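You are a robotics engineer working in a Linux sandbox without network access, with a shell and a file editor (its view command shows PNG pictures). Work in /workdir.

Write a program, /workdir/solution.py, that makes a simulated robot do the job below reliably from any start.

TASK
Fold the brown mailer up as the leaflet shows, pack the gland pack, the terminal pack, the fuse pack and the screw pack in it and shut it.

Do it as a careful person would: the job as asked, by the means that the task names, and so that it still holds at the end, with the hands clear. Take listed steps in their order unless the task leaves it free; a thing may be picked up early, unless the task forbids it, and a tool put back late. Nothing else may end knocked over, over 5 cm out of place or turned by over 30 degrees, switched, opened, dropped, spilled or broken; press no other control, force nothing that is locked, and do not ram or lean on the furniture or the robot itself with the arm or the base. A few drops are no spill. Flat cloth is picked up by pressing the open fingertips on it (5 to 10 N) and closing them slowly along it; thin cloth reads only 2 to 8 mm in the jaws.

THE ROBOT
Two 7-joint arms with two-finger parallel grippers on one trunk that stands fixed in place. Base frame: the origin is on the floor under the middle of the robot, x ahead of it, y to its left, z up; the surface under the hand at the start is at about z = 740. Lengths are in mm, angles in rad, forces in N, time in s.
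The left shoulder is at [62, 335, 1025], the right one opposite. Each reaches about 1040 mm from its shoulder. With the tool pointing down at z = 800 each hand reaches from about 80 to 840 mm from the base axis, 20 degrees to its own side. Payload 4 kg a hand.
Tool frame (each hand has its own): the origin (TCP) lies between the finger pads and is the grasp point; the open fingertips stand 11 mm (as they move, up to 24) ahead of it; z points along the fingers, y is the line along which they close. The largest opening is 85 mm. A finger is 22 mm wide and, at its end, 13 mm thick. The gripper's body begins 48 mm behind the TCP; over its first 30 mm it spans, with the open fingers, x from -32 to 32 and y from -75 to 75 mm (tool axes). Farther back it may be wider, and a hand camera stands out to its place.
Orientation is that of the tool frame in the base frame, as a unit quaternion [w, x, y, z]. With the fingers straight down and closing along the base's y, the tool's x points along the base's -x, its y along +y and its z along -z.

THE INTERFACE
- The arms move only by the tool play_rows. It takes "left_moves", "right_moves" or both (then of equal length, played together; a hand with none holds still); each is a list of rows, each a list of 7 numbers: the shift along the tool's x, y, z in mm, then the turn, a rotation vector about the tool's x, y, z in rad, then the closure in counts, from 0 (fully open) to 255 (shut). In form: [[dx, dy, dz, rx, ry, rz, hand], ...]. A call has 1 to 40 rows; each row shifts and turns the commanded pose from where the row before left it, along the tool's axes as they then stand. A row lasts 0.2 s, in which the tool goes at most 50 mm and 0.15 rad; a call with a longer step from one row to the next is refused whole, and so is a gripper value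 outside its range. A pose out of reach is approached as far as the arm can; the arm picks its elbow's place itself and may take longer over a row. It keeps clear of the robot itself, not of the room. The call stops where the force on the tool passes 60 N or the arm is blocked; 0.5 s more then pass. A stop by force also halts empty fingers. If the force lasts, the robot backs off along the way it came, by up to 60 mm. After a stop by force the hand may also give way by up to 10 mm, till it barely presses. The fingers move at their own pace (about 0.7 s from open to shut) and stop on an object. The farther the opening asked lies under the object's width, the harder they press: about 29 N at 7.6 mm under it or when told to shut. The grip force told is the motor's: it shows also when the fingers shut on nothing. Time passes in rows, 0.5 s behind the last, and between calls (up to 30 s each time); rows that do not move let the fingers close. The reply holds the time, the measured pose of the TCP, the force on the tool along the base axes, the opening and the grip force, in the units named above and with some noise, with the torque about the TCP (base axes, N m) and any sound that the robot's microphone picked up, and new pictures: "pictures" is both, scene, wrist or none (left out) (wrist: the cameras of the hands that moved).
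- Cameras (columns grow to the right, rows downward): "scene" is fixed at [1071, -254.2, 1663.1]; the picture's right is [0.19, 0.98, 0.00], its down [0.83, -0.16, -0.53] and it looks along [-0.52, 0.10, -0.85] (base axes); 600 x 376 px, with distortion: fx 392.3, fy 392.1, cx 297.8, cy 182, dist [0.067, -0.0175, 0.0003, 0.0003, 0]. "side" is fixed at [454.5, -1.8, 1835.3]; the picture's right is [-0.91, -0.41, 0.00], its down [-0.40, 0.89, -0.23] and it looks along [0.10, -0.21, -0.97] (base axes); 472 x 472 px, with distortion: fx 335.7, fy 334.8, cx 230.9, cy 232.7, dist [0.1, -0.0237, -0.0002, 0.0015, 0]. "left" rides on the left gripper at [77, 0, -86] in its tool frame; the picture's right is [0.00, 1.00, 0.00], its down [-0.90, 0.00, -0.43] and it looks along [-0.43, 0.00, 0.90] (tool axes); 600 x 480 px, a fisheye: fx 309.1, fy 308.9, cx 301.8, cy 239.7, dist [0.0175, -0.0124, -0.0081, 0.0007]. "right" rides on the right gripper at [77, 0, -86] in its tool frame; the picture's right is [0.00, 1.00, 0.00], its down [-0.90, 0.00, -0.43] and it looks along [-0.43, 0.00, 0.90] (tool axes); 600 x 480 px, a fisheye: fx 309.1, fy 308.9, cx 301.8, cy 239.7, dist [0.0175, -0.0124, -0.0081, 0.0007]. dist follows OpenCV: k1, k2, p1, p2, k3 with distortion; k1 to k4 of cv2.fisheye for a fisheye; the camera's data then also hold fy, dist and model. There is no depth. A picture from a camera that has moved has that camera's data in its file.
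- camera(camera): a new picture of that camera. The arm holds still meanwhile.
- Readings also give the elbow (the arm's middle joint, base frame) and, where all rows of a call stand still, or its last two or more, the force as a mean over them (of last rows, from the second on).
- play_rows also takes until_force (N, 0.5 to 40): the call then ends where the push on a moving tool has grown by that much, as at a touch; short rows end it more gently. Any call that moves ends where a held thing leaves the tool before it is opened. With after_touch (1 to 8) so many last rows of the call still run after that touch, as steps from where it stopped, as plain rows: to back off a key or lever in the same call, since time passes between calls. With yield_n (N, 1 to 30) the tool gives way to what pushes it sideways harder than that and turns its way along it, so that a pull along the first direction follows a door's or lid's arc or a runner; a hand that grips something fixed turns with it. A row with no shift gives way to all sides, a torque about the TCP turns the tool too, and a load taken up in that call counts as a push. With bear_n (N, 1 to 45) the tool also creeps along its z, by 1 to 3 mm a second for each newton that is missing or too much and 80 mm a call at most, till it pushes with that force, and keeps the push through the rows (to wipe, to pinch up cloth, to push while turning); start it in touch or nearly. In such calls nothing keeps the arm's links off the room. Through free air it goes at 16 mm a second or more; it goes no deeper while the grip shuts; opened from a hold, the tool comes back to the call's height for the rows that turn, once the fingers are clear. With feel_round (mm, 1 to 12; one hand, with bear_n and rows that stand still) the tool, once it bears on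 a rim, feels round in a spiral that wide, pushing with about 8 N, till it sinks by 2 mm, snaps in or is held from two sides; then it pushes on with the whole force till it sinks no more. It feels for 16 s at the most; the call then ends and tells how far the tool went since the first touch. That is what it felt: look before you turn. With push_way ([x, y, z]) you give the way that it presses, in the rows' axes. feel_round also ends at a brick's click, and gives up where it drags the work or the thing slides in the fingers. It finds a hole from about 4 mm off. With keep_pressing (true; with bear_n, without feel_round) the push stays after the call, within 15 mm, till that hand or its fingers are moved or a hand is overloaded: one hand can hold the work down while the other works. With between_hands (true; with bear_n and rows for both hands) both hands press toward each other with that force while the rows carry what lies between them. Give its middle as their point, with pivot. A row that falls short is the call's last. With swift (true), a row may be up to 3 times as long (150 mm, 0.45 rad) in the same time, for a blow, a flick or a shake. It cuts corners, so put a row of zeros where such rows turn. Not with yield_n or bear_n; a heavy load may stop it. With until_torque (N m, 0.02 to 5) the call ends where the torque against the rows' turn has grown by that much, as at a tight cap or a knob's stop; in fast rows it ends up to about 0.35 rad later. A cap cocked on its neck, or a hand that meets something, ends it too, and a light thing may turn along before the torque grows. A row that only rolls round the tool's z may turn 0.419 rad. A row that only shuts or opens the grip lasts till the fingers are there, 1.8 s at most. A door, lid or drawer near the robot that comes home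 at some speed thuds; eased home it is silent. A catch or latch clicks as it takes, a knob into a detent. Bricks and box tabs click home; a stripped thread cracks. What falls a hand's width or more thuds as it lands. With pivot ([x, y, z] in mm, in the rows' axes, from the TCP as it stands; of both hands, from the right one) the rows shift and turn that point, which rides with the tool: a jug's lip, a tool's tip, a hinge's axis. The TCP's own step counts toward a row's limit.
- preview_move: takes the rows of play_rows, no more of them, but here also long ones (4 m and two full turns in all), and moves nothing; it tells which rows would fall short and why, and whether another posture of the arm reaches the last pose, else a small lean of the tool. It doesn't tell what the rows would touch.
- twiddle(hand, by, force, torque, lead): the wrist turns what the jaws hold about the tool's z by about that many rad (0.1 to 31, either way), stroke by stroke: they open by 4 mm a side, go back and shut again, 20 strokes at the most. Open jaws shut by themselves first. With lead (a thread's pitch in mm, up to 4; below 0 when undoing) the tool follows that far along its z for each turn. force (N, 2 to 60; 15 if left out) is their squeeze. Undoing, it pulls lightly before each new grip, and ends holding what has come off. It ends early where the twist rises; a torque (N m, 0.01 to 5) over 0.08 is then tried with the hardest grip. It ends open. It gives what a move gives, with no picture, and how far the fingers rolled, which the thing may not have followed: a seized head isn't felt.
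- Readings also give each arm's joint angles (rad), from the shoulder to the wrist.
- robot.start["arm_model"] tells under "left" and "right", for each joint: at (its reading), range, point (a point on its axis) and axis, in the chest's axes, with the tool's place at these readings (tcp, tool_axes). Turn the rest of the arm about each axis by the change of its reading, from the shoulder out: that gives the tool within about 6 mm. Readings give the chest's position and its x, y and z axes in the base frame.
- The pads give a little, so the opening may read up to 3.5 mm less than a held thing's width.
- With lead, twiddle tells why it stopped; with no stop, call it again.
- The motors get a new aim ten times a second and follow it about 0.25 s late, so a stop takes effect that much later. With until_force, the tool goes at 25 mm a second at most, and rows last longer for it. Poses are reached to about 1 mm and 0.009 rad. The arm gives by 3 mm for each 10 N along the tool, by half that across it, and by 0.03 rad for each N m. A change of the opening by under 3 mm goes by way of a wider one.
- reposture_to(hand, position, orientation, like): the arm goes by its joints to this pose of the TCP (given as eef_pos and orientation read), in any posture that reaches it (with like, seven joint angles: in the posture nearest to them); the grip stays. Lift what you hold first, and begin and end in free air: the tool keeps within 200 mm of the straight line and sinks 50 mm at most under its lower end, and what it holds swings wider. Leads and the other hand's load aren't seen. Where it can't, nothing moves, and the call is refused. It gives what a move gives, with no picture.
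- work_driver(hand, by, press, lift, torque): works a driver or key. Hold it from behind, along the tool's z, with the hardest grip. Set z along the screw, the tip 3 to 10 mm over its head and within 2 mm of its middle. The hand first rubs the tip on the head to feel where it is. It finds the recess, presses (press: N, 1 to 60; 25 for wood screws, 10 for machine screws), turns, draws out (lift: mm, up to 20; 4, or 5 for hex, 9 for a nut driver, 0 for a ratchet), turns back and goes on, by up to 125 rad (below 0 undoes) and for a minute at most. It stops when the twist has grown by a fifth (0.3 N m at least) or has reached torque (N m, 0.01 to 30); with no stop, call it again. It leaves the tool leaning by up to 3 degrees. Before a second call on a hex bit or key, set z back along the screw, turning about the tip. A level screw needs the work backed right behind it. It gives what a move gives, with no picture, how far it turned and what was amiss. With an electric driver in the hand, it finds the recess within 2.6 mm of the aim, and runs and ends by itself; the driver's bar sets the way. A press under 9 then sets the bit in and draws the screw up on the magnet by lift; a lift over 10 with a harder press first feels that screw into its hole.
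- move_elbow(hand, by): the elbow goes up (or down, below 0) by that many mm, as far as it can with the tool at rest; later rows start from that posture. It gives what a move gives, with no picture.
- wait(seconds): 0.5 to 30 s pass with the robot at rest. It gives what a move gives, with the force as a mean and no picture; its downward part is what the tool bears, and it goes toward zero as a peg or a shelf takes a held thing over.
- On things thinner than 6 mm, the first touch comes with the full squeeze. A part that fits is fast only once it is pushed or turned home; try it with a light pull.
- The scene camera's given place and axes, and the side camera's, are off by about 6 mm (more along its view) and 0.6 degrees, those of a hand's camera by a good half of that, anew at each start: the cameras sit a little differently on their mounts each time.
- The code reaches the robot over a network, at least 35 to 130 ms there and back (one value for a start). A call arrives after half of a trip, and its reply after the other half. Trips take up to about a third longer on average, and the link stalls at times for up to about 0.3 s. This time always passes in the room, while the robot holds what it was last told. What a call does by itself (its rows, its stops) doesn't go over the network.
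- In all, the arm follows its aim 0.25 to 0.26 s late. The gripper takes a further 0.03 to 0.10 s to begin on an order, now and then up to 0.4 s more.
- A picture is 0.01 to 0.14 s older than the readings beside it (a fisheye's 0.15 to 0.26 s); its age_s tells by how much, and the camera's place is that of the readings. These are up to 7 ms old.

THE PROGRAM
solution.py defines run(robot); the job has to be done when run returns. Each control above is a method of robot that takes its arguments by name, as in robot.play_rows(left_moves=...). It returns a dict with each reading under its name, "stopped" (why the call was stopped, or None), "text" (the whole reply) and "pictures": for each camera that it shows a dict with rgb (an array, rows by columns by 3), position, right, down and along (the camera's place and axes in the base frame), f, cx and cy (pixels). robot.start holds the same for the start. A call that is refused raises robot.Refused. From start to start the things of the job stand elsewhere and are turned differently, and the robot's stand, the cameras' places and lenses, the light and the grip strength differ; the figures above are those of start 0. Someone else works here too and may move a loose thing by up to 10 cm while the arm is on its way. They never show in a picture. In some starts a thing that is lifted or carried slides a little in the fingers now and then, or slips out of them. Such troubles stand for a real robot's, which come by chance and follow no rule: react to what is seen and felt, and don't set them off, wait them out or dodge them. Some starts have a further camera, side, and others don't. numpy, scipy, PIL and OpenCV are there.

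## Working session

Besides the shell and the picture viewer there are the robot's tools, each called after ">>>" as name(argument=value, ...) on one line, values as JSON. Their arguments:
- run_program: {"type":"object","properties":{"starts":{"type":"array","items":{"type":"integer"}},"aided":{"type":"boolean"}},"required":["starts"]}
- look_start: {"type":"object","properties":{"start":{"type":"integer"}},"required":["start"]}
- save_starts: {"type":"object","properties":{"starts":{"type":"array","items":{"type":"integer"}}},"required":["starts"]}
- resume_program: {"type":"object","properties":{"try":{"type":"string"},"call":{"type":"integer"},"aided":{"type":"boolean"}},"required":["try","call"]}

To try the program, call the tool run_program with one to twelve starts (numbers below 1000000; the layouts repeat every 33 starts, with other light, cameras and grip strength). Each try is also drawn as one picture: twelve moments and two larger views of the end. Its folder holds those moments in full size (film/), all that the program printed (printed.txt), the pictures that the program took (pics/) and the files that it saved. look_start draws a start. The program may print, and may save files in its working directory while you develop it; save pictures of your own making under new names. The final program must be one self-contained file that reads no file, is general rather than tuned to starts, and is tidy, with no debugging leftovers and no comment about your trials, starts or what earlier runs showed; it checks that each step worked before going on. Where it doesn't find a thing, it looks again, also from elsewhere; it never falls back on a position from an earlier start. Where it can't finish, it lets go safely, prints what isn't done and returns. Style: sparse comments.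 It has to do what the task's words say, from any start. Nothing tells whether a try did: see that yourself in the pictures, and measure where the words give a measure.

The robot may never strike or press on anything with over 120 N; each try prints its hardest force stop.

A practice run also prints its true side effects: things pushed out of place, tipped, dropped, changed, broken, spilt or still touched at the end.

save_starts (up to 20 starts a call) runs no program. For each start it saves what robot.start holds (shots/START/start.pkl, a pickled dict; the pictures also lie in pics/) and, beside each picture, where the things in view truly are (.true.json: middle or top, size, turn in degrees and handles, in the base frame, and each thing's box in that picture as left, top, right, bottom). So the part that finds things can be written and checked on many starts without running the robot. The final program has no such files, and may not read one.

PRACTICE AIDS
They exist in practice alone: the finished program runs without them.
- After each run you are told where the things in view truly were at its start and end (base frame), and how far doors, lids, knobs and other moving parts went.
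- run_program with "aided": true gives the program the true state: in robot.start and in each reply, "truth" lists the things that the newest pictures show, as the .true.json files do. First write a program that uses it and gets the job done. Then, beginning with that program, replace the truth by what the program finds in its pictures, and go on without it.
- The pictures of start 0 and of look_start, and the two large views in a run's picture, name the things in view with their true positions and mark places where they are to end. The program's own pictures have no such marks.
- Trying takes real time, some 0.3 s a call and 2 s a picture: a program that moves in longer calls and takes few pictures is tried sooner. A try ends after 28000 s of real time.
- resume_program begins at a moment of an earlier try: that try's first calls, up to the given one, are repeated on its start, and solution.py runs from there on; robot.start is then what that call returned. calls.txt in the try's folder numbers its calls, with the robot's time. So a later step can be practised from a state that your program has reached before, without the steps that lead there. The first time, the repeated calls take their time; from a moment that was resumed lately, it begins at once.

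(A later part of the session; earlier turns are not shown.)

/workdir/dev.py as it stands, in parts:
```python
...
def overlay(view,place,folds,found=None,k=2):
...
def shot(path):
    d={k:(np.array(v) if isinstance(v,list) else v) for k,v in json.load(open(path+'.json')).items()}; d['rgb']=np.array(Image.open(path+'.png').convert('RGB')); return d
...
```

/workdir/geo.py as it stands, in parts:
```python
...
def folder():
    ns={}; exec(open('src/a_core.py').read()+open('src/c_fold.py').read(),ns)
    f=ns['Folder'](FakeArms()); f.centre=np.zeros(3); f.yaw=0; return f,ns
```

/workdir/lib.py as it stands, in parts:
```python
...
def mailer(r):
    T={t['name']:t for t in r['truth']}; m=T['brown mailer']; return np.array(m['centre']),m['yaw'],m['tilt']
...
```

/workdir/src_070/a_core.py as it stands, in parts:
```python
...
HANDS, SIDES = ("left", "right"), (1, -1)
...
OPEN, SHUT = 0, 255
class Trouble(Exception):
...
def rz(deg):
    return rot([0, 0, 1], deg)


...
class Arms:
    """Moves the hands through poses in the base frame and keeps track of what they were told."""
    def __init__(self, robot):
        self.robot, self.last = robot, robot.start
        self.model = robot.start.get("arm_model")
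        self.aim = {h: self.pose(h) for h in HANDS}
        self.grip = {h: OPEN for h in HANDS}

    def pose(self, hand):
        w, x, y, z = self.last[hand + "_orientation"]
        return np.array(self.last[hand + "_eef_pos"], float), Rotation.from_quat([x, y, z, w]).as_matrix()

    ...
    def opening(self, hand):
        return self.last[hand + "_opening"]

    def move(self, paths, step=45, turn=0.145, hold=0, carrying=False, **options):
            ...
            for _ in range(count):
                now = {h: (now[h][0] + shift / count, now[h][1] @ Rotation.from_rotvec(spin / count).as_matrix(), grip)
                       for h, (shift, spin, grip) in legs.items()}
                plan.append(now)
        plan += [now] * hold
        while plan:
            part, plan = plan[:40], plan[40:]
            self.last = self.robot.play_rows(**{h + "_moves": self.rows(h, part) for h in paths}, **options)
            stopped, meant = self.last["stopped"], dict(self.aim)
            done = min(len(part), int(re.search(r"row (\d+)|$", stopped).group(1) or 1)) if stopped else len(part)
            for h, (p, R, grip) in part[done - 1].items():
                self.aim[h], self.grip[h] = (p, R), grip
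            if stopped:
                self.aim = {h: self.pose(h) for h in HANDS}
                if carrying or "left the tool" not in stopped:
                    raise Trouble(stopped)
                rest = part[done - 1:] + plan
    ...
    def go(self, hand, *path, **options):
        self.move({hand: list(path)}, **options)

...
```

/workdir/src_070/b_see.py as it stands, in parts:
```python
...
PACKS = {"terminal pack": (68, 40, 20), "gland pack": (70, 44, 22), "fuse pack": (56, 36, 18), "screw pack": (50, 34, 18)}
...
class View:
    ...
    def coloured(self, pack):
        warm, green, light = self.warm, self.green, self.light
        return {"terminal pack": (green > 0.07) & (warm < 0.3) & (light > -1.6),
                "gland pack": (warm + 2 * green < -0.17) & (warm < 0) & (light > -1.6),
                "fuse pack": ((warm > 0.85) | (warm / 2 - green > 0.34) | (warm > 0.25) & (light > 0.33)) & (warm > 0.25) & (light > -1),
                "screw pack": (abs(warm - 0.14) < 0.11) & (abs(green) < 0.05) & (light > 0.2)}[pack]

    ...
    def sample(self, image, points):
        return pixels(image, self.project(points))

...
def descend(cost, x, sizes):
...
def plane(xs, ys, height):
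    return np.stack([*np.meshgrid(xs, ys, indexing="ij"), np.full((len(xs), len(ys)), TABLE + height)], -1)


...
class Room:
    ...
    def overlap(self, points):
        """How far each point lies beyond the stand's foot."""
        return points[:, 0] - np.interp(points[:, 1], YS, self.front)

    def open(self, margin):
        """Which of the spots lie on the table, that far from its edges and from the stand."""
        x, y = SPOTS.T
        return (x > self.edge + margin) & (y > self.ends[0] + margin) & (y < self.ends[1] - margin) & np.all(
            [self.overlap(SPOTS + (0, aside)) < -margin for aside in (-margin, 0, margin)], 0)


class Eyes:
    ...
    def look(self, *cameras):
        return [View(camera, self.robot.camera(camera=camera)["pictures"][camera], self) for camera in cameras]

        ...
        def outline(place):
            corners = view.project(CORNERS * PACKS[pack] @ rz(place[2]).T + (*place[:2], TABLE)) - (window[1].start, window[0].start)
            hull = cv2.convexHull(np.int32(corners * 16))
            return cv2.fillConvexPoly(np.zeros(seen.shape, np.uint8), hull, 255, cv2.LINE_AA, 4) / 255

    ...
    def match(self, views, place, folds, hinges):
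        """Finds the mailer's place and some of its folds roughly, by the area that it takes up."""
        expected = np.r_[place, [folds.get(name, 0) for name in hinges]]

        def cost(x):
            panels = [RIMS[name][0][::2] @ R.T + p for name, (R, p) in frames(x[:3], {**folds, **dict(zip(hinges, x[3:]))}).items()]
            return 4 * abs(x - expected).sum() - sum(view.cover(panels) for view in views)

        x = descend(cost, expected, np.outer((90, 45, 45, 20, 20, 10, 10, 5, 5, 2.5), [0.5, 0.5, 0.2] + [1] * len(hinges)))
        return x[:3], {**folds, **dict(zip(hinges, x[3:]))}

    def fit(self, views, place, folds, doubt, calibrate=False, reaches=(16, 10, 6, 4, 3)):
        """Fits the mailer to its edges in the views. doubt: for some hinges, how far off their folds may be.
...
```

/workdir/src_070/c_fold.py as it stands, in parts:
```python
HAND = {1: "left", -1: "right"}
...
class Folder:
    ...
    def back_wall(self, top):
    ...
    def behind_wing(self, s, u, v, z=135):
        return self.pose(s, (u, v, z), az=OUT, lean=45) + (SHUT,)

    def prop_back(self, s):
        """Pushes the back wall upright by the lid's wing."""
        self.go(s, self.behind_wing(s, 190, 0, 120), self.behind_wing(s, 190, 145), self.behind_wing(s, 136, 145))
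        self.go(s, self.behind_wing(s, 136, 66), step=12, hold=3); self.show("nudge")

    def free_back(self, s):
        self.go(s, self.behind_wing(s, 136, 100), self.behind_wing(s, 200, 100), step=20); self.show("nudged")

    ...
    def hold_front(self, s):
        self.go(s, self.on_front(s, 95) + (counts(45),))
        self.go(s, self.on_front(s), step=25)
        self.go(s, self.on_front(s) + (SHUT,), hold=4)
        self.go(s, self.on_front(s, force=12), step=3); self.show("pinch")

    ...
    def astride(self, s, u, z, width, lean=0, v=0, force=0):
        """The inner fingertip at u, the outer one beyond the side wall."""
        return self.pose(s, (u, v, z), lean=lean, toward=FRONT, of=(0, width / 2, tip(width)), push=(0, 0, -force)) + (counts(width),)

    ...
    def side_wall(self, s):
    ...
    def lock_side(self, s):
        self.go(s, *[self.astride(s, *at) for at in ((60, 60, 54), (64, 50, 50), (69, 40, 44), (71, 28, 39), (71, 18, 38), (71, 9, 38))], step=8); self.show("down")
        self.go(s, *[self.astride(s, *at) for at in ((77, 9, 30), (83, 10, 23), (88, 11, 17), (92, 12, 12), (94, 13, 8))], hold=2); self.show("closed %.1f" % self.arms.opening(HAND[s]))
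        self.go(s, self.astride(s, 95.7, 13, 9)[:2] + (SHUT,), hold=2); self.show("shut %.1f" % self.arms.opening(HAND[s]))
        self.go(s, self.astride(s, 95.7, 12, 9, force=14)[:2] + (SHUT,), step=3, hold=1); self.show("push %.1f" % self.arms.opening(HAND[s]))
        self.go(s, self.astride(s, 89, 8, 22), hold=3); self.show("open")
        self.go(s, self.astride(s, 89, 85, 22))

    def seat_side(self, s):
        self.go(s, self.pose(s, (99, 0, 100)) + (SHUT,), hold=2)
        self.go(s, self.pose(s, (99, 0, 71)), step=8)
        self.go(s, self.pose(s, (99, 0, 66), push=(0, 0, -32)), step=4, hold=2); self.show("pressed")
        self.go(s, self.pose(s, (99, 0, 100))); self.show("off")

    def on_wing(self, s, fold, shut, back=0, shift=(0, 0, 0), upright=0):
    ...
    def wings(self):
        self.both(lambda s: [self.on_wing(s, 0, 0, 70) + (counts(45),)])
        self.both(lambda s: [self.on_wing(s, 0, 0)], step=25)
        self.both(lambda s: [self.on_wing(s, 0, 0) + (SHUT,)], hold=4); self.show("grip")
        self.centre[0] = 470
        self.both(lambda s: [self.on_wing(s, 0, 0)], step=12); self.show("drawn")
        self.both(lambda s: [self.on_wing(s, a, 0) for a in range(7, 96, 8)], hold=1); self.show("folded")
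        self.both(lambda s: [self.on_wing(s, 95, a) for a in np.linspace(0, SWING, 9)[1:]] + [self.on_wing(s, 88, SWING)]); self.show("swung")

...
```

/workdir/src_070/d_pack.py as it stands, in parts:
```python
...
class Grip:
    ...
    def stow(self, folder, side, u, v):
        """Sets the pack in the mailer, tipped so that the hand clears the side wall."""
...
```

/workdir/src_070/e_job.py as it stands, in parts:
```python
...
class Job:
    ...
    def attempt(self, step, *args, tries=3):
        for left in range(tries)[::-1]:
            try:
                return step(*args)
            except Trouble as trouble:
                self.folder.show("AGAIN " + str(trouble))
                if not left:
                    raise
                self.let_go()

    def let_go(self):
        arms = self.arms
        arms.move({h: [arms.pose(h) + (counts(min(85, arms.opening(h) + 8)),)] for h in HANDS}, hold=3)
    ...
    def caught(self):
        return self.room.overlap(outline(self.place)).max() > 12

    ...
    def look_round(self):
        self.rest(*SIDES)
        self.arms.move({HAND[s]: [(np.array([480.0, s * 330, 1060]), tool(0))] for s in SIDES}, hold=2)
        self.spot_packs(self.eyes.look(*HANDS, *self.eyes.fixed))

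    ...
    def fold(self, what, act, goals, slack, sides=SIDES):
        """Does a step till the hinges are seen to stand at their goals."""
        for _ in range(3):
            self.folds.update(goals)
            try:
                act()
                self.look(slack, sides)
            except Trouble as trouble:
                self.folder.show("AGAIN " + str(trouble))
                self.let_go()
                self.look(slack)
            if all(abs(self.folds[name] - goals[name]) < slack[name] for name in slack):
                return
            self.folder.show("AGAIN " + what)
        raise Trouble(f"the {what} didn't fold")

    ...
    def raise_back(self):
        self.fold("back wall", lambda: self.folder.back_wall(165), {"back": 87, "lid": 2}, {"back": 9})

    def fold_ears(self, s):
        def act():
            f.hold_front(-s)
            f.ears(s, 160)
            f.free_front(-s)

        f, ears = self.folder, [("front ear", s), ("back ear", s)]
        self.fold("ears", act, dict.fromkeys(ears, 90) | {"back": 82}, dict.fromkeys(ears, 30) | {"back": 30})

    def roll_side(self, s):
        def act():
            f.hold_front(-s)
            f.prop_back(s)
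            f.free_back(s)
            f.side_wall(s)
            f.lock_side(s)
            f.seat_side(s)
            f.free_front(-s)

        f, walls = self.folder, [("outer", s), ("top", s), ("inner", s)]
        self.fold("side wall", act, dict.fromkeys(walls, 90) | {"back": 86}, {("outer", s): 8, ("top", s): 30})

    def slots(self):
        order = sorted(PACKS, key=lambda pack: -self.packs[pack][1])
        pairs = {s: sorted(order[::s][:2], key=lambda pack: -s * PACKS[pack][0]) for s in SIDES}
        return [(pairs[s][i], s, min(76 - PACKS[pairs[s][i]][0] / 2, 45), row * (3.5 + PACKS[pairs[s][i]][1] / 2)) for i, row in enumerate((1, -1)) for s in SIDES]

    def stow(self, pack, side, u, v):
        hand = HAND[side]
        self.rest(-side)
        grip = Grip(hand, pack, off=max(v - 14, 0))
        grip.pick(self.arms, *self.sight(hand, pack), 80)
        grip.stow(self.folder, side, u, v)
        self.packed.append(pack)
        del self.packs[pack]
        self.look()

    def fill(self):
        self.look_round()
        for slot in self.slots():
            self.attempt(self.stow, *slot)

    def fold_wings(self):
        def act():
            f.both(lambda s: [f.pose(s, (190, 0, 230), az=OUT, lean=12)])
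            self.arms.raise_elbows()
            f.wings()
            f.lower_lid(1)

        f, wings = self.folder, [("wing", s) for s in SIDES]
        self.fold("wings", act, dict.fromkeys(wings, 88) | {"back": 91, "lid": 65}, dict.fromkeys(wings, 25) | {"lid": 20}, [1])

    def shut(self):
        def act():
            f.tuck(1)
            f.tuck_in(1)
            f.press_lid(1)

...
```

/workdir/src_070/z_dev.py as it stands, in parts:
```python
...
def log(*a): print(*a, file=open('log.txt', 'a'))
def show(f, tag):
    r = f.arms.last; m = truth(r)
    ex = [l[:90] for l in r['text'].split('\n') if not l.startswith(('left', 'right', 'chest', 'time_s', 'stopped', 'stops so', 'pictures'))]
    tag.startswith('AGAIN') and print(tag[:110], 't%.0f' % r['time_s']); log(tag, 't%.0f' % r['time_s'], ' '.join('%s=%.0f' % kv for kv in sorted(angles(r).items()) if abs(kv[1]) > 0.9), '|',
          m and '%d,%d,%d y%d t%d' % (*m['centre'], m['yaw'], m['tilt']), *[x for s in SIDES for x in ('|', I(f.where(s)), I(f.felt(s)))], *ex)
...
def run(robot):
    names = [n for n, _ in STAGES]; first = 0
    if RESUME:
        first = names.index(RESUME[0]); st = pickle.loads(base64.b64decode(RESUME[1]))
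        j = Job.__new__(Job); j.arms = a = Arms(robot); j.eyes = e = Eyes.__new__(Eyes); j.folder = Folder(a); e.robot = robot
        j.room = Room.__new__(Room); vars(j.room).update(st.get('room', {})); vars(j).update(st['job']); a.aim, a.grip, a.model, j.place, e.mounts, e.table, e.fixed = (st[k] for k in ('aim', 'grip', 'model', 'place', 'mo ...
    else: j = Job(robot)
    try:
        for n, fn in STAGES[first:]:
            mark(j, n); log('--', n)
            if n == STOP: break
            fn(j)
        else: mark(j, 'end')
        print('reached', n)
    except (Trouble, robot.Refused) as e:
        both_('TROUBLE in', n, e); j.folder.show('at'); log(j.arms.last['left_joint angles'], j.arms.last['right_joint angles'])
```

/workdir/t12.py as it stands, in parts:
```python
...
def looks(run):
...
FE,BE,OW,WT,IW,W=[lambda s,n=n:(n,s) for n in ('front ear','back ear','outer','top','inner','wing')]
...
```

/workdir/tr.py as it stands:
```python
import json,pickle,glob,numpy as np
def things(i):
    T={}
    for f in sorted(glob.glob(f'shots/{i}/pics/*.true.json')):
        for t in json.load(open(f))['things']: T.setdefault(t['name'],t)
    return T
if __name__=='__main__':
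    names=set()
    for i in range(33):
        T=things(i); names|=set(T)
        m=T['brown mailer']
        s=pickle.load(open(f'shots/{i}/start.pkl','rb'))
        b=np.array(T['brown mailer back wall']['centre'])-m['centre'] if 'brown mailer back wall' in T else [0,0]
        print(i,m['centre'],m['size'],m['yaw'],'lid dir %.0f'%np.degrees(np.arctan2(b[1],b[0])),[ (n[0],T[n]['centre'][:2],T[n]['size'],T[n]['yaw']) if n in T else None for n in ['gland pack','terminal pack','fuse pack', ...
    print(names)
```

```bash
cd /workdir && cat t12.py dev.py; ls runs/069_start24 runs/069_start24/pics | head -40
```

```text
from dev import *
import sys,time,base64,re
def looks(run):
    eyes,P=replay(run); d='runs/'+run
    st=pickle.loads(base64.b64decode([l for l in open(d+'/marks.txt') if l.startswith('@ front')][0].split()[3]))
    eyes.mounts,eyes.table=st['mounts'],st['table']
    calls={int(l.split()[0]):float(l.split()[1]) for l in open(d+'/calls.txt') if l.split()[0].isdigit()}
    L=[l for l in open(d+'/log.txt') if l.startswith('SEE look')]
    groups=[]; last=-9
    for n in P:
        k=int(n[:3])
        if k!=last+1: groups.append([])
        groups[-1].append(n); last=k
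    groups=[g for g in groups if any('scene' in n for n in g)]
    groups=[g for g in groups if abs(json.load(open(d+'/pics/'+g[0]+'.json'))['right'][0])>0.9 and 'scene' not in g[0]][-len(L):]
    out=[]
    for l,g in zip(L,groups):
        t=float(l.split()[2][1:])
        nums=[float(x) for x in re.findall(r'-?\d+\.\d',l)[:6]]
        out.append((t,np.array(nums[:3])-nums[3:],[P[n] for n in g],l))
    return eyes,out
FE,BE,OW,WT,IW,W=[lambda s,n=n:(n,s) for n in ('front ear','back ear','outer','top','inner','wing')]
def nick(n): return {'front':'F','back':'B','lid':'L','tuck':'T'}.get(n) or ('l' if n[1]>0 else 'r')+{'front ear':'FE','back ear':'BE','wing':'W','outer':'OW','top':'WT','inner':'IW'}[n[0]]
def side(s): return {FE(s):90,BE(s):90,OW(s):90,WT(s):92,IW(s):87}
SEQ=[({},[]),({'front':86,FE(1):-12,FE(-1):-12},['front']),({'back':86},['back','lid']),({FE(1):94,BE(1):90},['back','lid',FE(1),BE(1)]),({FE(-1):94,BE(-1):90},['back','lid',FE(-1),BE(-1)]),
 (side(-1),['lid',OW(-1),WT(-1)]),(side(1),['lid',OW(1),WT(1)])]+[({},['lid'])]*5+[({'lid':65,W(1):88,W(-1):88},['lid','tuck']),({'lid':92,'tuck':88},['lid','tuck'])]
if __name__=='__main__':
  for run in sys.argv[1:]:
    eyes,out=looks(run); folds={}; print(run)
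    for (t,true,g,l),(exp,h) in zip(out,SEQ):
        views=[f() for f in g]; t0=time.time()
        place,folds=eyes.match(views,true+(3,-3,1),{**folds,**exp},h); t1=time.time()
        a=(place-true,{nick(k):int(folds[k]) for k in h})
        place,folds,u=eyes.fit(views,place,folds,{k:5 for k in ['front','back','lid','tuck']+h if k in folds},reaches=(8,5,4,3))
        print(t,*a,'->',place-true,{nick(k):int(folds[k]) for k in ['front','back','lid','tuck']+h if k in folds},'res %.2f %.1fs'%(np.median(abs(eyes.debug[1])),t1-t0))
import glob,pickle,numpy as np,types
exec(''.join(open(f).read() for f in sorted(glob.glob('/workdir/src/[a-x]*.py'))))
from tr import things
from PIL import Image
np.set_printoptions(suppress=True,precision=2,linewidth=200)
def start(i):
    return types.SimpleNamespace(start=pickle.load(open(f'/workdir/shots/{i}/start.pkl','rb')))
def overlay(view,place,folds,found=None,k=2):
    im=cv2.resize(view.shot['rgb'],None,fx=k,fy=k,interpolation=cv2.INTER_CUBIC)
    for n,(R,p) in frames(place,folds).items():
        for a in view.project(RIMS[n][0]@R.T+p): cv2.circle(im,tuple(np.int32((a+.5)*k-.5)),1,(0,0,255),-1)
    if found:
        F=frames(place,folds)
        for n,pts,nor,off in found:
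            at=view.project(pts@F[n][0].T+F[n][1]); e=at+nor*(off-(at*nor).sum(1))[:,None]
            for a in e: cv2.circle(im,tuple(np.int32((a+.5)*k-.5)),1,(255,0,0),-1)
    return im
import json,os
def shot(path):
    d={k:(np.array(v) if isinstance(v,list) else v) for k,v in json.load(open(path+'.json')).items()}; d['rgb']=np.array(Image.open(path+'.png').convert('RGB')); return d
def replay(run):
    d='/workdir/runs/%s/pics/'%run
    names=sorted(os.path.basename(f)[:-4] for f in glob.glob(d+'*.png'))
    pics={n[4:]:shot(d+n) for n in names if n.startswith('000')}
    eyes=Eyes(types.SimpleNamespace(start={'pictures':{k:pics[k] for k in ('scene','side','left','right') if k in pics}}))
    return eyes,{n:(lambda n=n:View(n[4:],shot(d+n),eyes)) for n in names if not n.startswith('000')}
runs/069_start24:
calls.txt
film
film.png
log.txt
marks.txt
pics
printed.txt
solution.py

runs/069_start24/pics:
000_left.json
000_left.png
000_right.json
000_right.png
000_scene.json
000_scene.png
000_side.json
000_side.png
008_left.json
008_left.png
009_right.json
009_right.png
013_left.json
013_left.png
014_right.json
014_right.png
015_scene.json
015_scene.png
016_side.json
016_side.png
020_right.json
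020_right.png
035_left.json
035_left.png
050_right.json
050_right.png
065_left.json
065_left.png
066_right.json
```

```bash
cd /workdir && python3 - <<'E'
import re
def sub(f,a,b,n=1):
    s=open(f).read(); assert s.count(a)>=1,(f,a); open(f,'w').write(s.replace(a,b) if n==0 else s.replace(a,b,n))
A,C,J,B,D='src/a_core.py','src/c_fold.py','src/e_job.py','src/b_see.py','src/d_pack.py'
sub(A,'''        self.grip = {h: OPEN for h in HANDS}
''','''        self.grip, self.clicks = {h: OPEN for h in HANDS}, 0
''')
sub(A,'''            stopped, meant =''','''            self.clicks += self.last["text"].count("click")
            stopped, meant =''')
sub(C,'''self.behind_wing(s, 136, 66), step=12, hold=3); self.show("nudge")

    def free_back(self, s):
        self.go(s, self.behind_wing(s, 136, 100), self.behind_wing(s, 200, 100), step=20); self.show("nudged")''',
'''self.behind_wing(s, 136, 79), step=12, hold=3); self.show("nudge")
        self.go(s, self.behind_wing(s, 136, 105), self.behind_wing(s, 200, 105), step=20); self.show("nudged")''')
sub(C,'''(71, 9, 38))], step=8); self.show("down")''','''(71, 9, 38))], step=8, until_force=12); self.show("down")''')
sub(C,'''        self.go(s, self.astride(s, 95.7, 13, 9)[:2] + (SHUT,), hold=2); self.show("shut %.1f" % self.arms.opening(HAND[s]))
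''','''        self.go(s, self.astride(s, 95.7, 13, 9)[:2] + (SHUT,), hold=2); self.show("shut %.1f" % self.arms.opening(HAND[s]))
        if self.arms.opening(HAND[s]) > 16:
            raise Trouble("the inner wall didn't come down")
''')
sub(C,'''    def seat_side(self, s):
        self.go(s, self.pose(s, (99, 0, 100)) + (SHUT,), hold=2)
        self.go(s, self.pose(s, (99, 0, 71)), step=8)
        self.go(s, self.pose(s, (99, 0, 66), push=(0, 0, -32)), step=4, hold=2); self.show("pressed")
        self.go(s, self.pose(s, (99, 0, 100))); self.show("off")
''','''    def seat_side(self, s, clicks):
        """Presses on the wall's top till both tabs have clicked home."""
        for v in (0, 30, -30):
            self.go(s, self.pose(s, (99, v, 100)) + (SHUT,), hold=2)
            self.go(s, self.pose(s, (99, v, 71)), step=8)
            self.go(s, self.pose(s, (99, v, 66), push=(0, 0, -32)), step=4, hold=2); self.show("pressed")
            self.go(s, self.pose(s, (99, v, 100)))
            if self.arms.clicks >= clicks + 2:
                return

    def flatten_side(self, s):
        """Lays a side wall that has sprung half open flat again."""
        self.go(s, self.pose(s, (50, 0, 140)) + (SHUT,), self.pose(s, (50, 0, 68)))
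        self.go(s, *[self.pose(s, (u, 0, z)) for u, z in ((115, 68), (160, 55), (195, 28), (212, 4))], step=15, hold=12); self.show("flat")
        self.go(s, self.pose(s, (212, 0, 110))); self.show("flattened")
''')
sub(J,'''back_wall(165), {"back": 87, "lid": 2}, {"back": 9})''','''back_wall(162), {"back": 92, "lid": 5}, {"back": 11})''')
sub(J,'''            f.hold_front(-s)
            f.prop_back(s)
            f.free_back(s)
            f.side_wall(s)
            f.lock_side(s)
            f.seat_side(s)
''','''            clicks = self.arms.clicks
            f.hold_front(-s)
            if self.seen.get(("outer", s), 0) > 20:
                f.flatten_side(s)
            f.prop_back(s)
            f.side_wall(s)
            f.lock_side(s)
            f.seat_side(s, clicks)
''')
sub(J,'''{("outer", s): 8, ("top", s): 30})''','''dict(zip(walls, (10, 35, 35))))''')
sub(J,'''            self.folds.update(goals)
''','''            self.seen, self.folds = self.folds, self.folds | goals
''')
sub(B,'''        x = descend(cost, expected, np.outer(''','''        x = min((np.r_[place, expected[3:] * share] for share in (1, 0.55, 0)), key=cost)
        x = descend(cost, x, np.outer(''')
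sub('src/z_dev.py',"j.arms = a = Arms(robot);","j.arms = a = Arms(robot); j.seen = {};")
E
cat > t14.py <<'E'
from t12 import *
for run in ('070_start8','070_start9','070_start5','069_start24','069_start15'):
    eyes,out=looks(run); print(run)
    L=open('runs/'+run+'/log.txt').read()
    t0=float([l for l in open('runs/'+run+'/marks.txt') if l.startswith('@ side1')][0].split()[2])
    base={'front':87,'back':86,'lid':5,FE(1):92,FE(-1):92,BE(1):91,BE(-1):91}
    for t,true,g,l in [o for o in out if o[0]>t0][:3 if '070' in run else 1]:
        views=[f() for f in g]; h=[OW(-1),WT(-1),IW(-1)]
        place,folds=eyes.match(views,true+(3,-3,1),base|dict.fromkeys(h,90),h)
        a=(place-true,[int(folds[k]) for k in h])
        place,folds,u=eyes.fit(views,place,folds,{k:3 for k in ('front','back','lid')}|dict.fromkeys(h,8),reaches=(8,5,4,3))
        print(t,*a,'->',place-true,[int(folds[k]) for k in h],l.split('| true')[1].strip())
E
python3 t14.py
```

```text
070_start8
356.0 [-0.75 -0.5   0.5 ] [0, 2, 0] -> [-0.05  0.26  0.62] [0, 1, 0] lFE=93 rBE=92 rFE=94
401.0 [ 1.75 -0.5   0.5 ] [87, 172, 94] -> [ 0.24 -0.21 -0.06] [87, 171, 94] L=5 lIW=1 lWT=1 rBE=92 rFE=94
459.0 [-4.5 -0.5 -1. ] [49, 79, 84] -> [-0.54  0.12  0.31] [48, 78, 84] lBE=92 lFE=93 lIW=55 lLW=17 lOW=50 lWT=20 rFE=94
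070_start9
393.0 [0.5  0.75 0.  ] [77, 172, 114] -> [ 1.06 -0.31  0.05] [81, 165, 108] L=3 lWT=47 rBE=93 rFE=94
450.0 [-0.75  0.75 -0.5 ] [9, 59, 49] -> [ 0.51 -0.65 -0.55] [12, 55, 52] lFE=96 lIW=24 lLW=1 lOW=14 lWT=82 rBE=93 rFE=94
503.0 [-2.  -0.5 -1. ] [7, 89, 89] -> [-0.02 -0.2  -0.56] [8, 87, 85] lFE=97 lIW=57 lLW=1 lWT=124 rBE=93 rFE=94
070_start5
426.0 [-3.25 -0.5  -1.  ] [47, 77, 89] -> [-0.63 -0.78 -0.43] [50, 75, 89] lBE=92 lFE=94 lIW=53 lLW=22 lOW=50 lWT=20 rFE=94
472.0 [ 4.25 -0.5   1.  ] [90, 90, 90] -> [ 0.46 -0.04  0.1 ] [91, 90, 90] lFE=94 lIW=42 lLW=19 lOW=90 lWT=66 rFE=94
528.0 [ 3.  -0.5  0.5] [49, 49, 49] -> [ 0.86 -2.27 -0.5 ] [55, 48, 45] lFE=88 lIW=48 lLW=19 lOW=53 lWT=46 rFE=80 rLW=1
069_start24
372.0 [0.5  0.75 0.  ] [0, 0, 0] -> [1.28 0.16 0.2 ] [1, -1, -1] lBE=90 lFE=94 rBE=92 rFE=94
069_start15
337.0 [-2.   -1.75  0.  ] [0, 0, 0] -> [-1.1  -0.8   0.15] [0, 0, 0] lFE=94 rBE=90 rFE=94
```

```bash
cd /workdir && cat > t15.py <<'E'
from t12 import *
run=sys.argv[1]; T=float(sys.argv[2]); ang=eval(sys.argv[3])
eyes,out=looks(run)
base={'front':87,'back':86,'lid':5,FE(1):92,FE(-1):92,BE(1):91,BE(-1):91}
t,true,g,l=min(out,key=lambda o:abs(o[0]-T)); views=[f() for f in g]
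ims=[overlay(v,true,base|ang,k=1) for v in views[:2]]
ms=[np.uint8(np.dstack([v.card,v.bare,v.behind])*255) for v in views[:2]]
Image.fromarray(np.vstack([np.hstack(ims),np.hstack(ms)])).save('v/a.png')
E
python3 t15.py 070_start8 401 "{OW(-1):42}"
```

```text
(no output)
```

View /workdir/v/a.png

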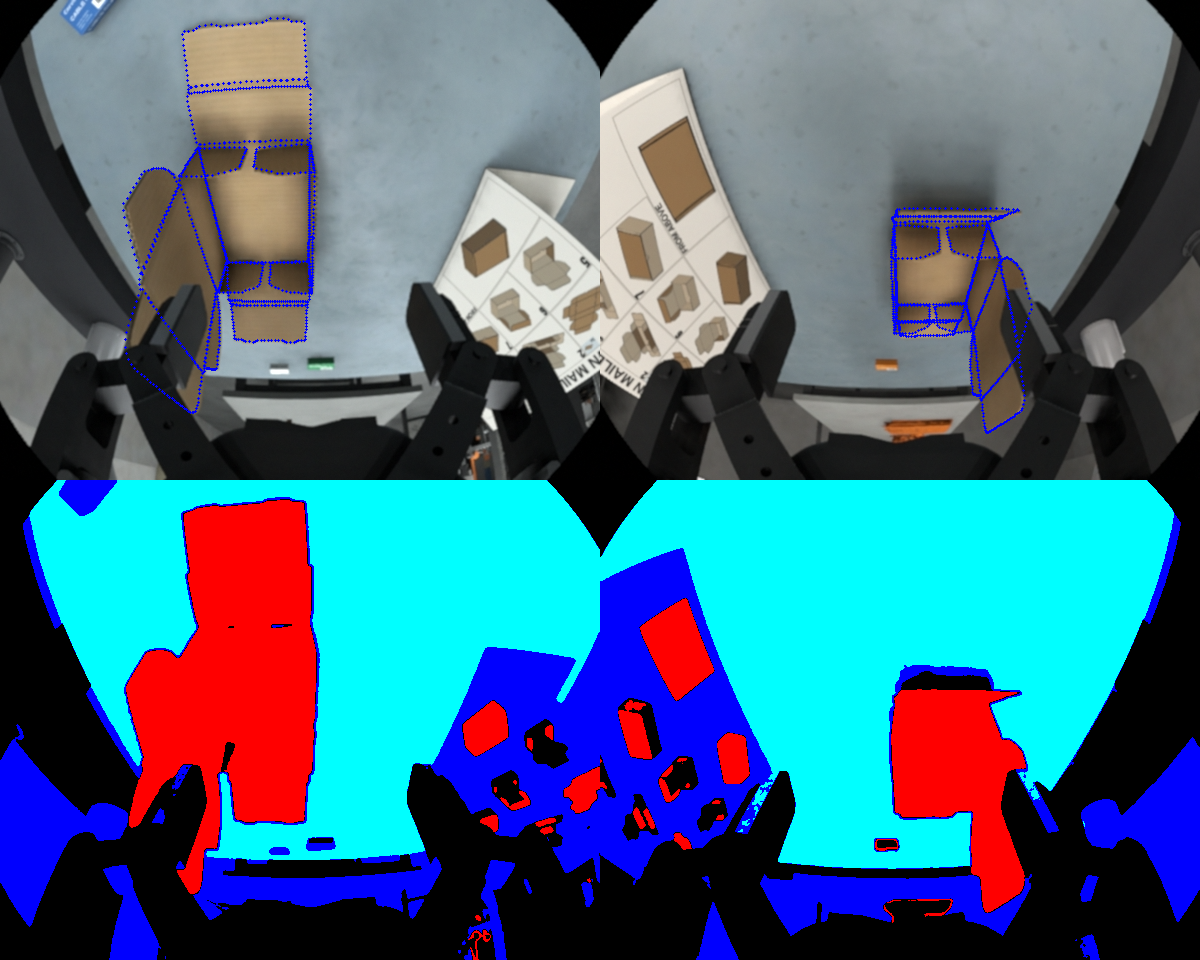

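```bash
cd /workdir && cat > t16.py <<'E'
from t12 import *
for run in sys.argv[1:]:
    eyes,out=looks(run); print(run)
    M={l.split()[1]:float(l.split()[2]) for l in open('runs/'+run+'/marks.txt')}
    for t,true,g,l in [o for o in out if M['fill']-1<o[0]<M['wings']+1]:
        views=[f() for f in g]; s=''
        for pack,(a,b,h) in PACKS.items():
            floor=plane(np.arange(-84,85,4),np.arange(-52,53,4),h+3)@rz(true[2]).T+(*true[:2],0)
            s+=' | '+pack[0]+' '+' '.join('%.2f'%(v.sample(v.coloured(pack),floor).sum()*16/a/b) for v in views)
        print(t,s)
    Image.fromarray(np.hstack([v.shot['rgb'][150:400,150:450] for v in views[:2]])).resize((1200,500)).save('v/a.png')
E
python3 t16.py 069_start13 069_start24
```

```text
069_start13
458.0  | t 0.00 0.00 0.00 0.00 | g 0.00 0.00 0.00 0.00 | f 0.12 0.01 0.08 0.00 | s 0.00 0.00 0.00 0.00
492.0  | t 0.00 0.00 0.00 | g 0.70 0.76 0.86 | f 0.13 0.16 0.00 | s 0.03 0.03 0.15
521.0  | t 0.00 0.00 0.00 | g 1.14 0.78 0.86 | f 0.04 0.00 0.00 | s 0.36 0.64 1.00
550.0  | t 0.00 0.00 0.00 | g 0.73 0.77 0.86 | f 0.30 0.67 1.16 | s 0.99 0.80 1.13
577.0  | t 0.62 0.94 0.90 | g 1.15 0.76 0.86 | f 1.11 0.65 1.21 | s 0.45 0.61 1.18Traceback (most recent call last):
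  File "/workdir/t16.py", line 11, in <module>
    Image.fromarray(np.hstack([v.shot['rgb'][150:400,150:450] for v in views[:2]])).resize((1200,500)).save('v/a.png')
                    ~~~~~~~~~^^^^^^^^^^^^^^^^^^^^^^^^^^^^^^^^^^^^^^^^^^^^^^^^^^^^^
    return _nx.concatenate(arrs, 1, dtype=dtype, casting=casting)
           ~~~~~~~~~~~~~~~^^^^^^^^^^^^^^^^^^^^^^^^^^^^^^^^^^^^^^^
ValueError: all the input array dimensions except for the concatenation axis must match exactly, but along dimension 0, the array at index 0 has size 250 and the array at index 1 has size 226
```

View /workdir/v/a.png

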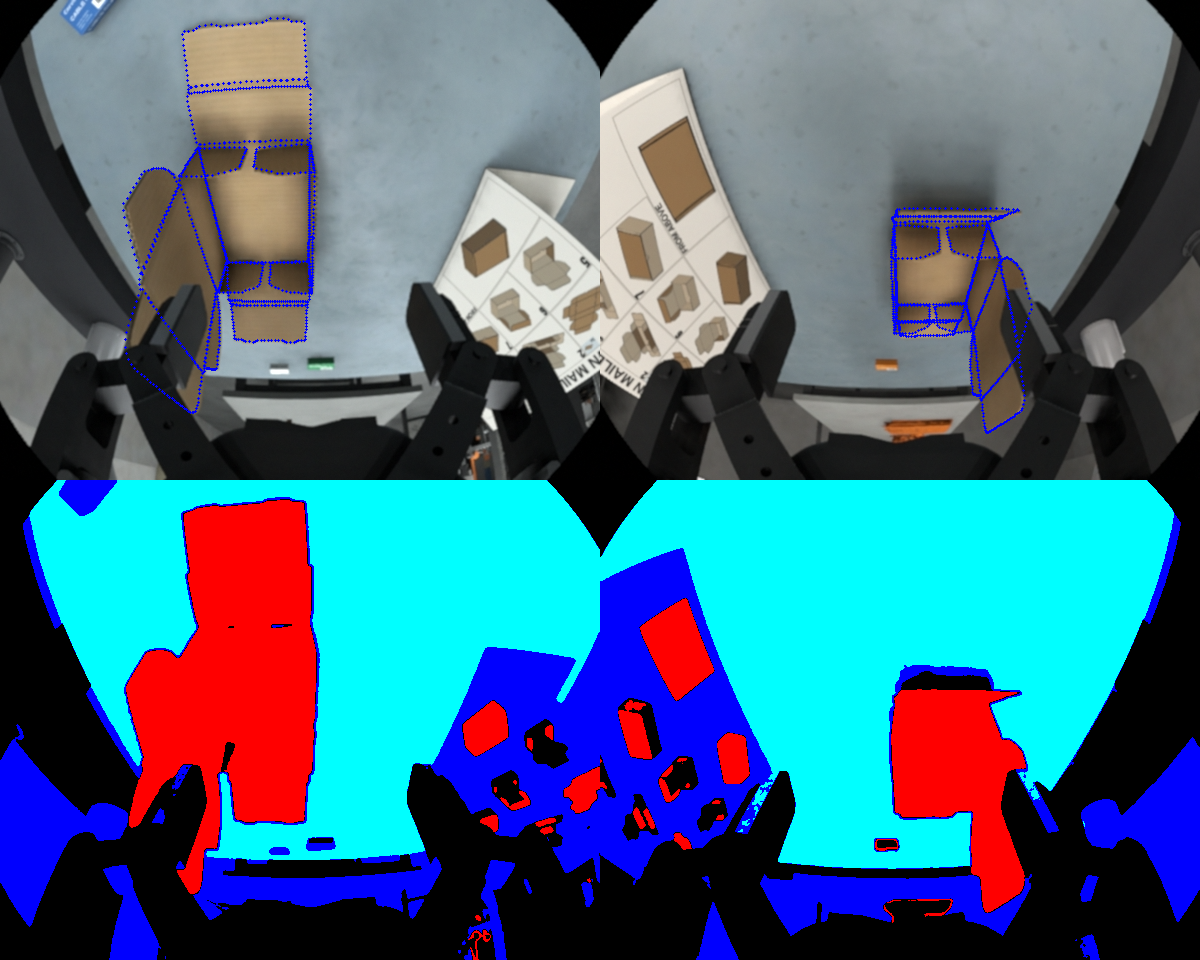

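```bash
cd /workdir && sed -i "s/for v in views\[:2\]\])).resize((1200,500))/for v in views if v.camera in HANDS])).resize((1200,500))/; s/print(t,s)/print(t,s,[v.camera[:2] for v in views])/" t16.py && python3 t16.py 069_start13 069_start24
```

```text
069_start13
458.0  | t 0.00 0.00 0.00 0.00 | g 0.00 0.00 0.00 0.00 | f 0.12 0.01 0.08 0.00 | s 0.00 0.00 0.00 0.00 ['le', 'ri', 'sc', 'si']
492.0  | t 0.00 0.00 0.00 | g 0.70 0.76 0.86 | f 0.13 0.16 0.00 | s 0.03 0.03 0.15 ['le', 'sc', 'si']
521.0  | t 0.00 0.00 0.00 | g 1.14 0.78 0.86 | f 0.04 0.00 0.00 | s 0.36 0.64 1.00 ['ri', 'sc', 'si']
550.0  | t 0.00 0.00 0.00 | g 0.73 0.77 0.86 | f 0.30 0.67 1.16 | s 0.99 0.80 1.13 ['le', 'sc', 'si']
577.0  | t 0.62 0.94 0.90 | g 1.15 0.76 0.86 | f 1.11 0.65 1.21 | s 0.45 0.61 1.18 ['ri', 'sc', 'si']
069_start24
478.0  | t 0.00 0.00 0.00 0.00 | g 0.00 0.00 0.00 0.00 | f 0.03 0.10 0.00 0.03 | s 0.00 0.00 0.00 0.00 ['le', 'ri', 'sc', 'si']
513.0  | t 0.00 0.00 0.00 | g 0.56 0.14 0.71 | f 0.00 0.00 0.02 | s 0.15 0.02 0.11 ['le', 'sc', 'si']
540.0  | t 0.00 0.00 0.00 | g 1.21 0.29 0.74 | f 0.07 0.05 0.01 | s 0.76 0.00 1.04 ['ri', 'sc', 'si']
569.0  | t 0.00 0.00 0.00 | g 0.51 0.13 0.74 | f 0.70 0.23 1.15 | s 1.11 0.02 1.08 ['le', 'sc', 'si']
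616.0  | t 0.64 0.53 0.90 | g 1.22 0.29 0.74 | f 1.30 0.00 1.14 | s 0.76 0.00 1.09 ['ri', 'sc', 'si']
```

View /workdir/v/a.png

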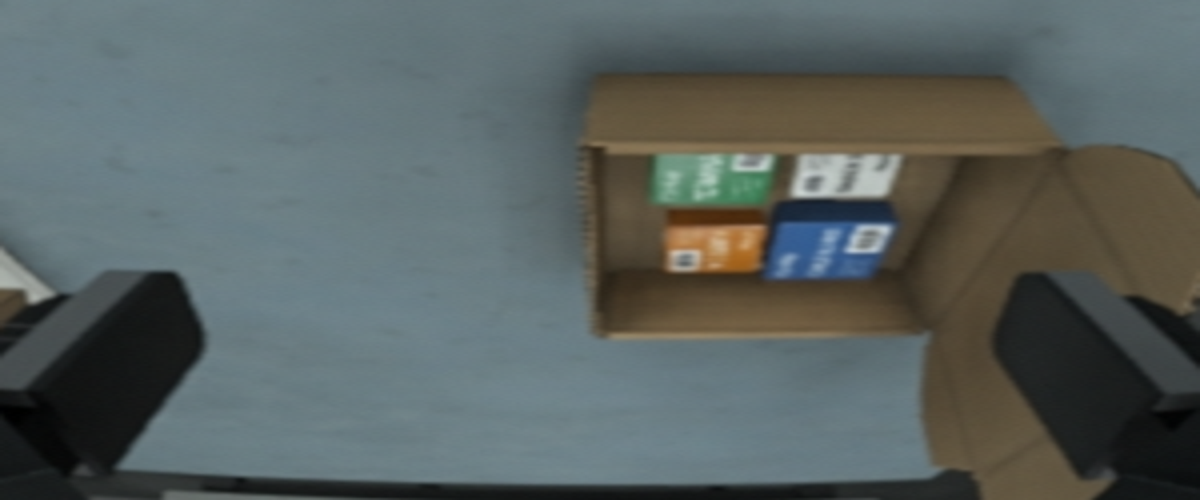

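```bash
cd /workdir && python3 - <<'E'
def sub(f,a,b,n=1):
    s=open(f).read(); assert s.count(a)>=1,(f,a); open(f,'w').write(s.replace(a,b) if n==0 else s.replace(a,b,n))
A,C,J,B,D='src/a_core.py','src/c_fold.py','src/e_job.py','src/b_see.py','src/d_pack.py'
sub(J,'''        grip.stow(self.folder, side, u, v)
        self.packed.append(pack)
        del self.packs[pack]
        self.look()

    def fill(self):
        self.look_round()
        for slot in self.slots():
            self.attempt(self.stow, *slot)
''','''        grip.stow(self.folder, side, u, v)

    def holds(self, pack):
        """Whether most of the pack's top shows in the mailer."""
        views, (length, width, height) = self.look()[:2], PACKS[pack]
        floor = plane(np.arange(-84, 85, 4), np.arange(-52, 53, 4), height + 3) @ rz(self.place[2]).T + (*self.place[:2], 0)
        log("HOLDS", pack, [view.sample(view.coloured(pack), floor).sum() * 16 / length / width for view in views])
        return max(view.sample(view.coloured(pack), floor).sum() for view in views) * 16 > 0.5 * length * width

    def fill(self):
        self.look_round()
        for pack, *slot in self.slots():
            for _ in range(5):
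                try:
                    self.stow(pack, *slot)
                except Trouble as trouble:
                    self.folder.show("AGAIN " + str(trouble))
                    self.let_go()
                if self.holds(pack):
                    self.packed.append(pack)
                    del self.packs[pack]
                    break
            else:
                raise Trouble(f"the {pack} didn't get in")
''')
sub(J,'''            if self.seen.get(("outer", s), 0) > 20:''','''            if max(self.seen.get(wall, 0) for wall in walls) > 20:''')
sub(J,'''                self.let_go()
                self.look(slack)
            if all''','''                self.let_go()
                self.look(slack)
                continue
            if all''')
sub(C,'''self.show("pinch")''','''self.show("pinch %.1f" % self.arms.opening(HAND[s]))''')
sub(C,'''self.show("grip")''','''self.show("grip %.1f %.1f" % tuple(map(self.arms.opening, HANDS)))''')
sub(J,"self.room.overlap(outline(self.place)).max() > 12","self.room.overlap(outline(self.place)).max() > -8")
E
python3 mk.py
```

```text
(no output)
```

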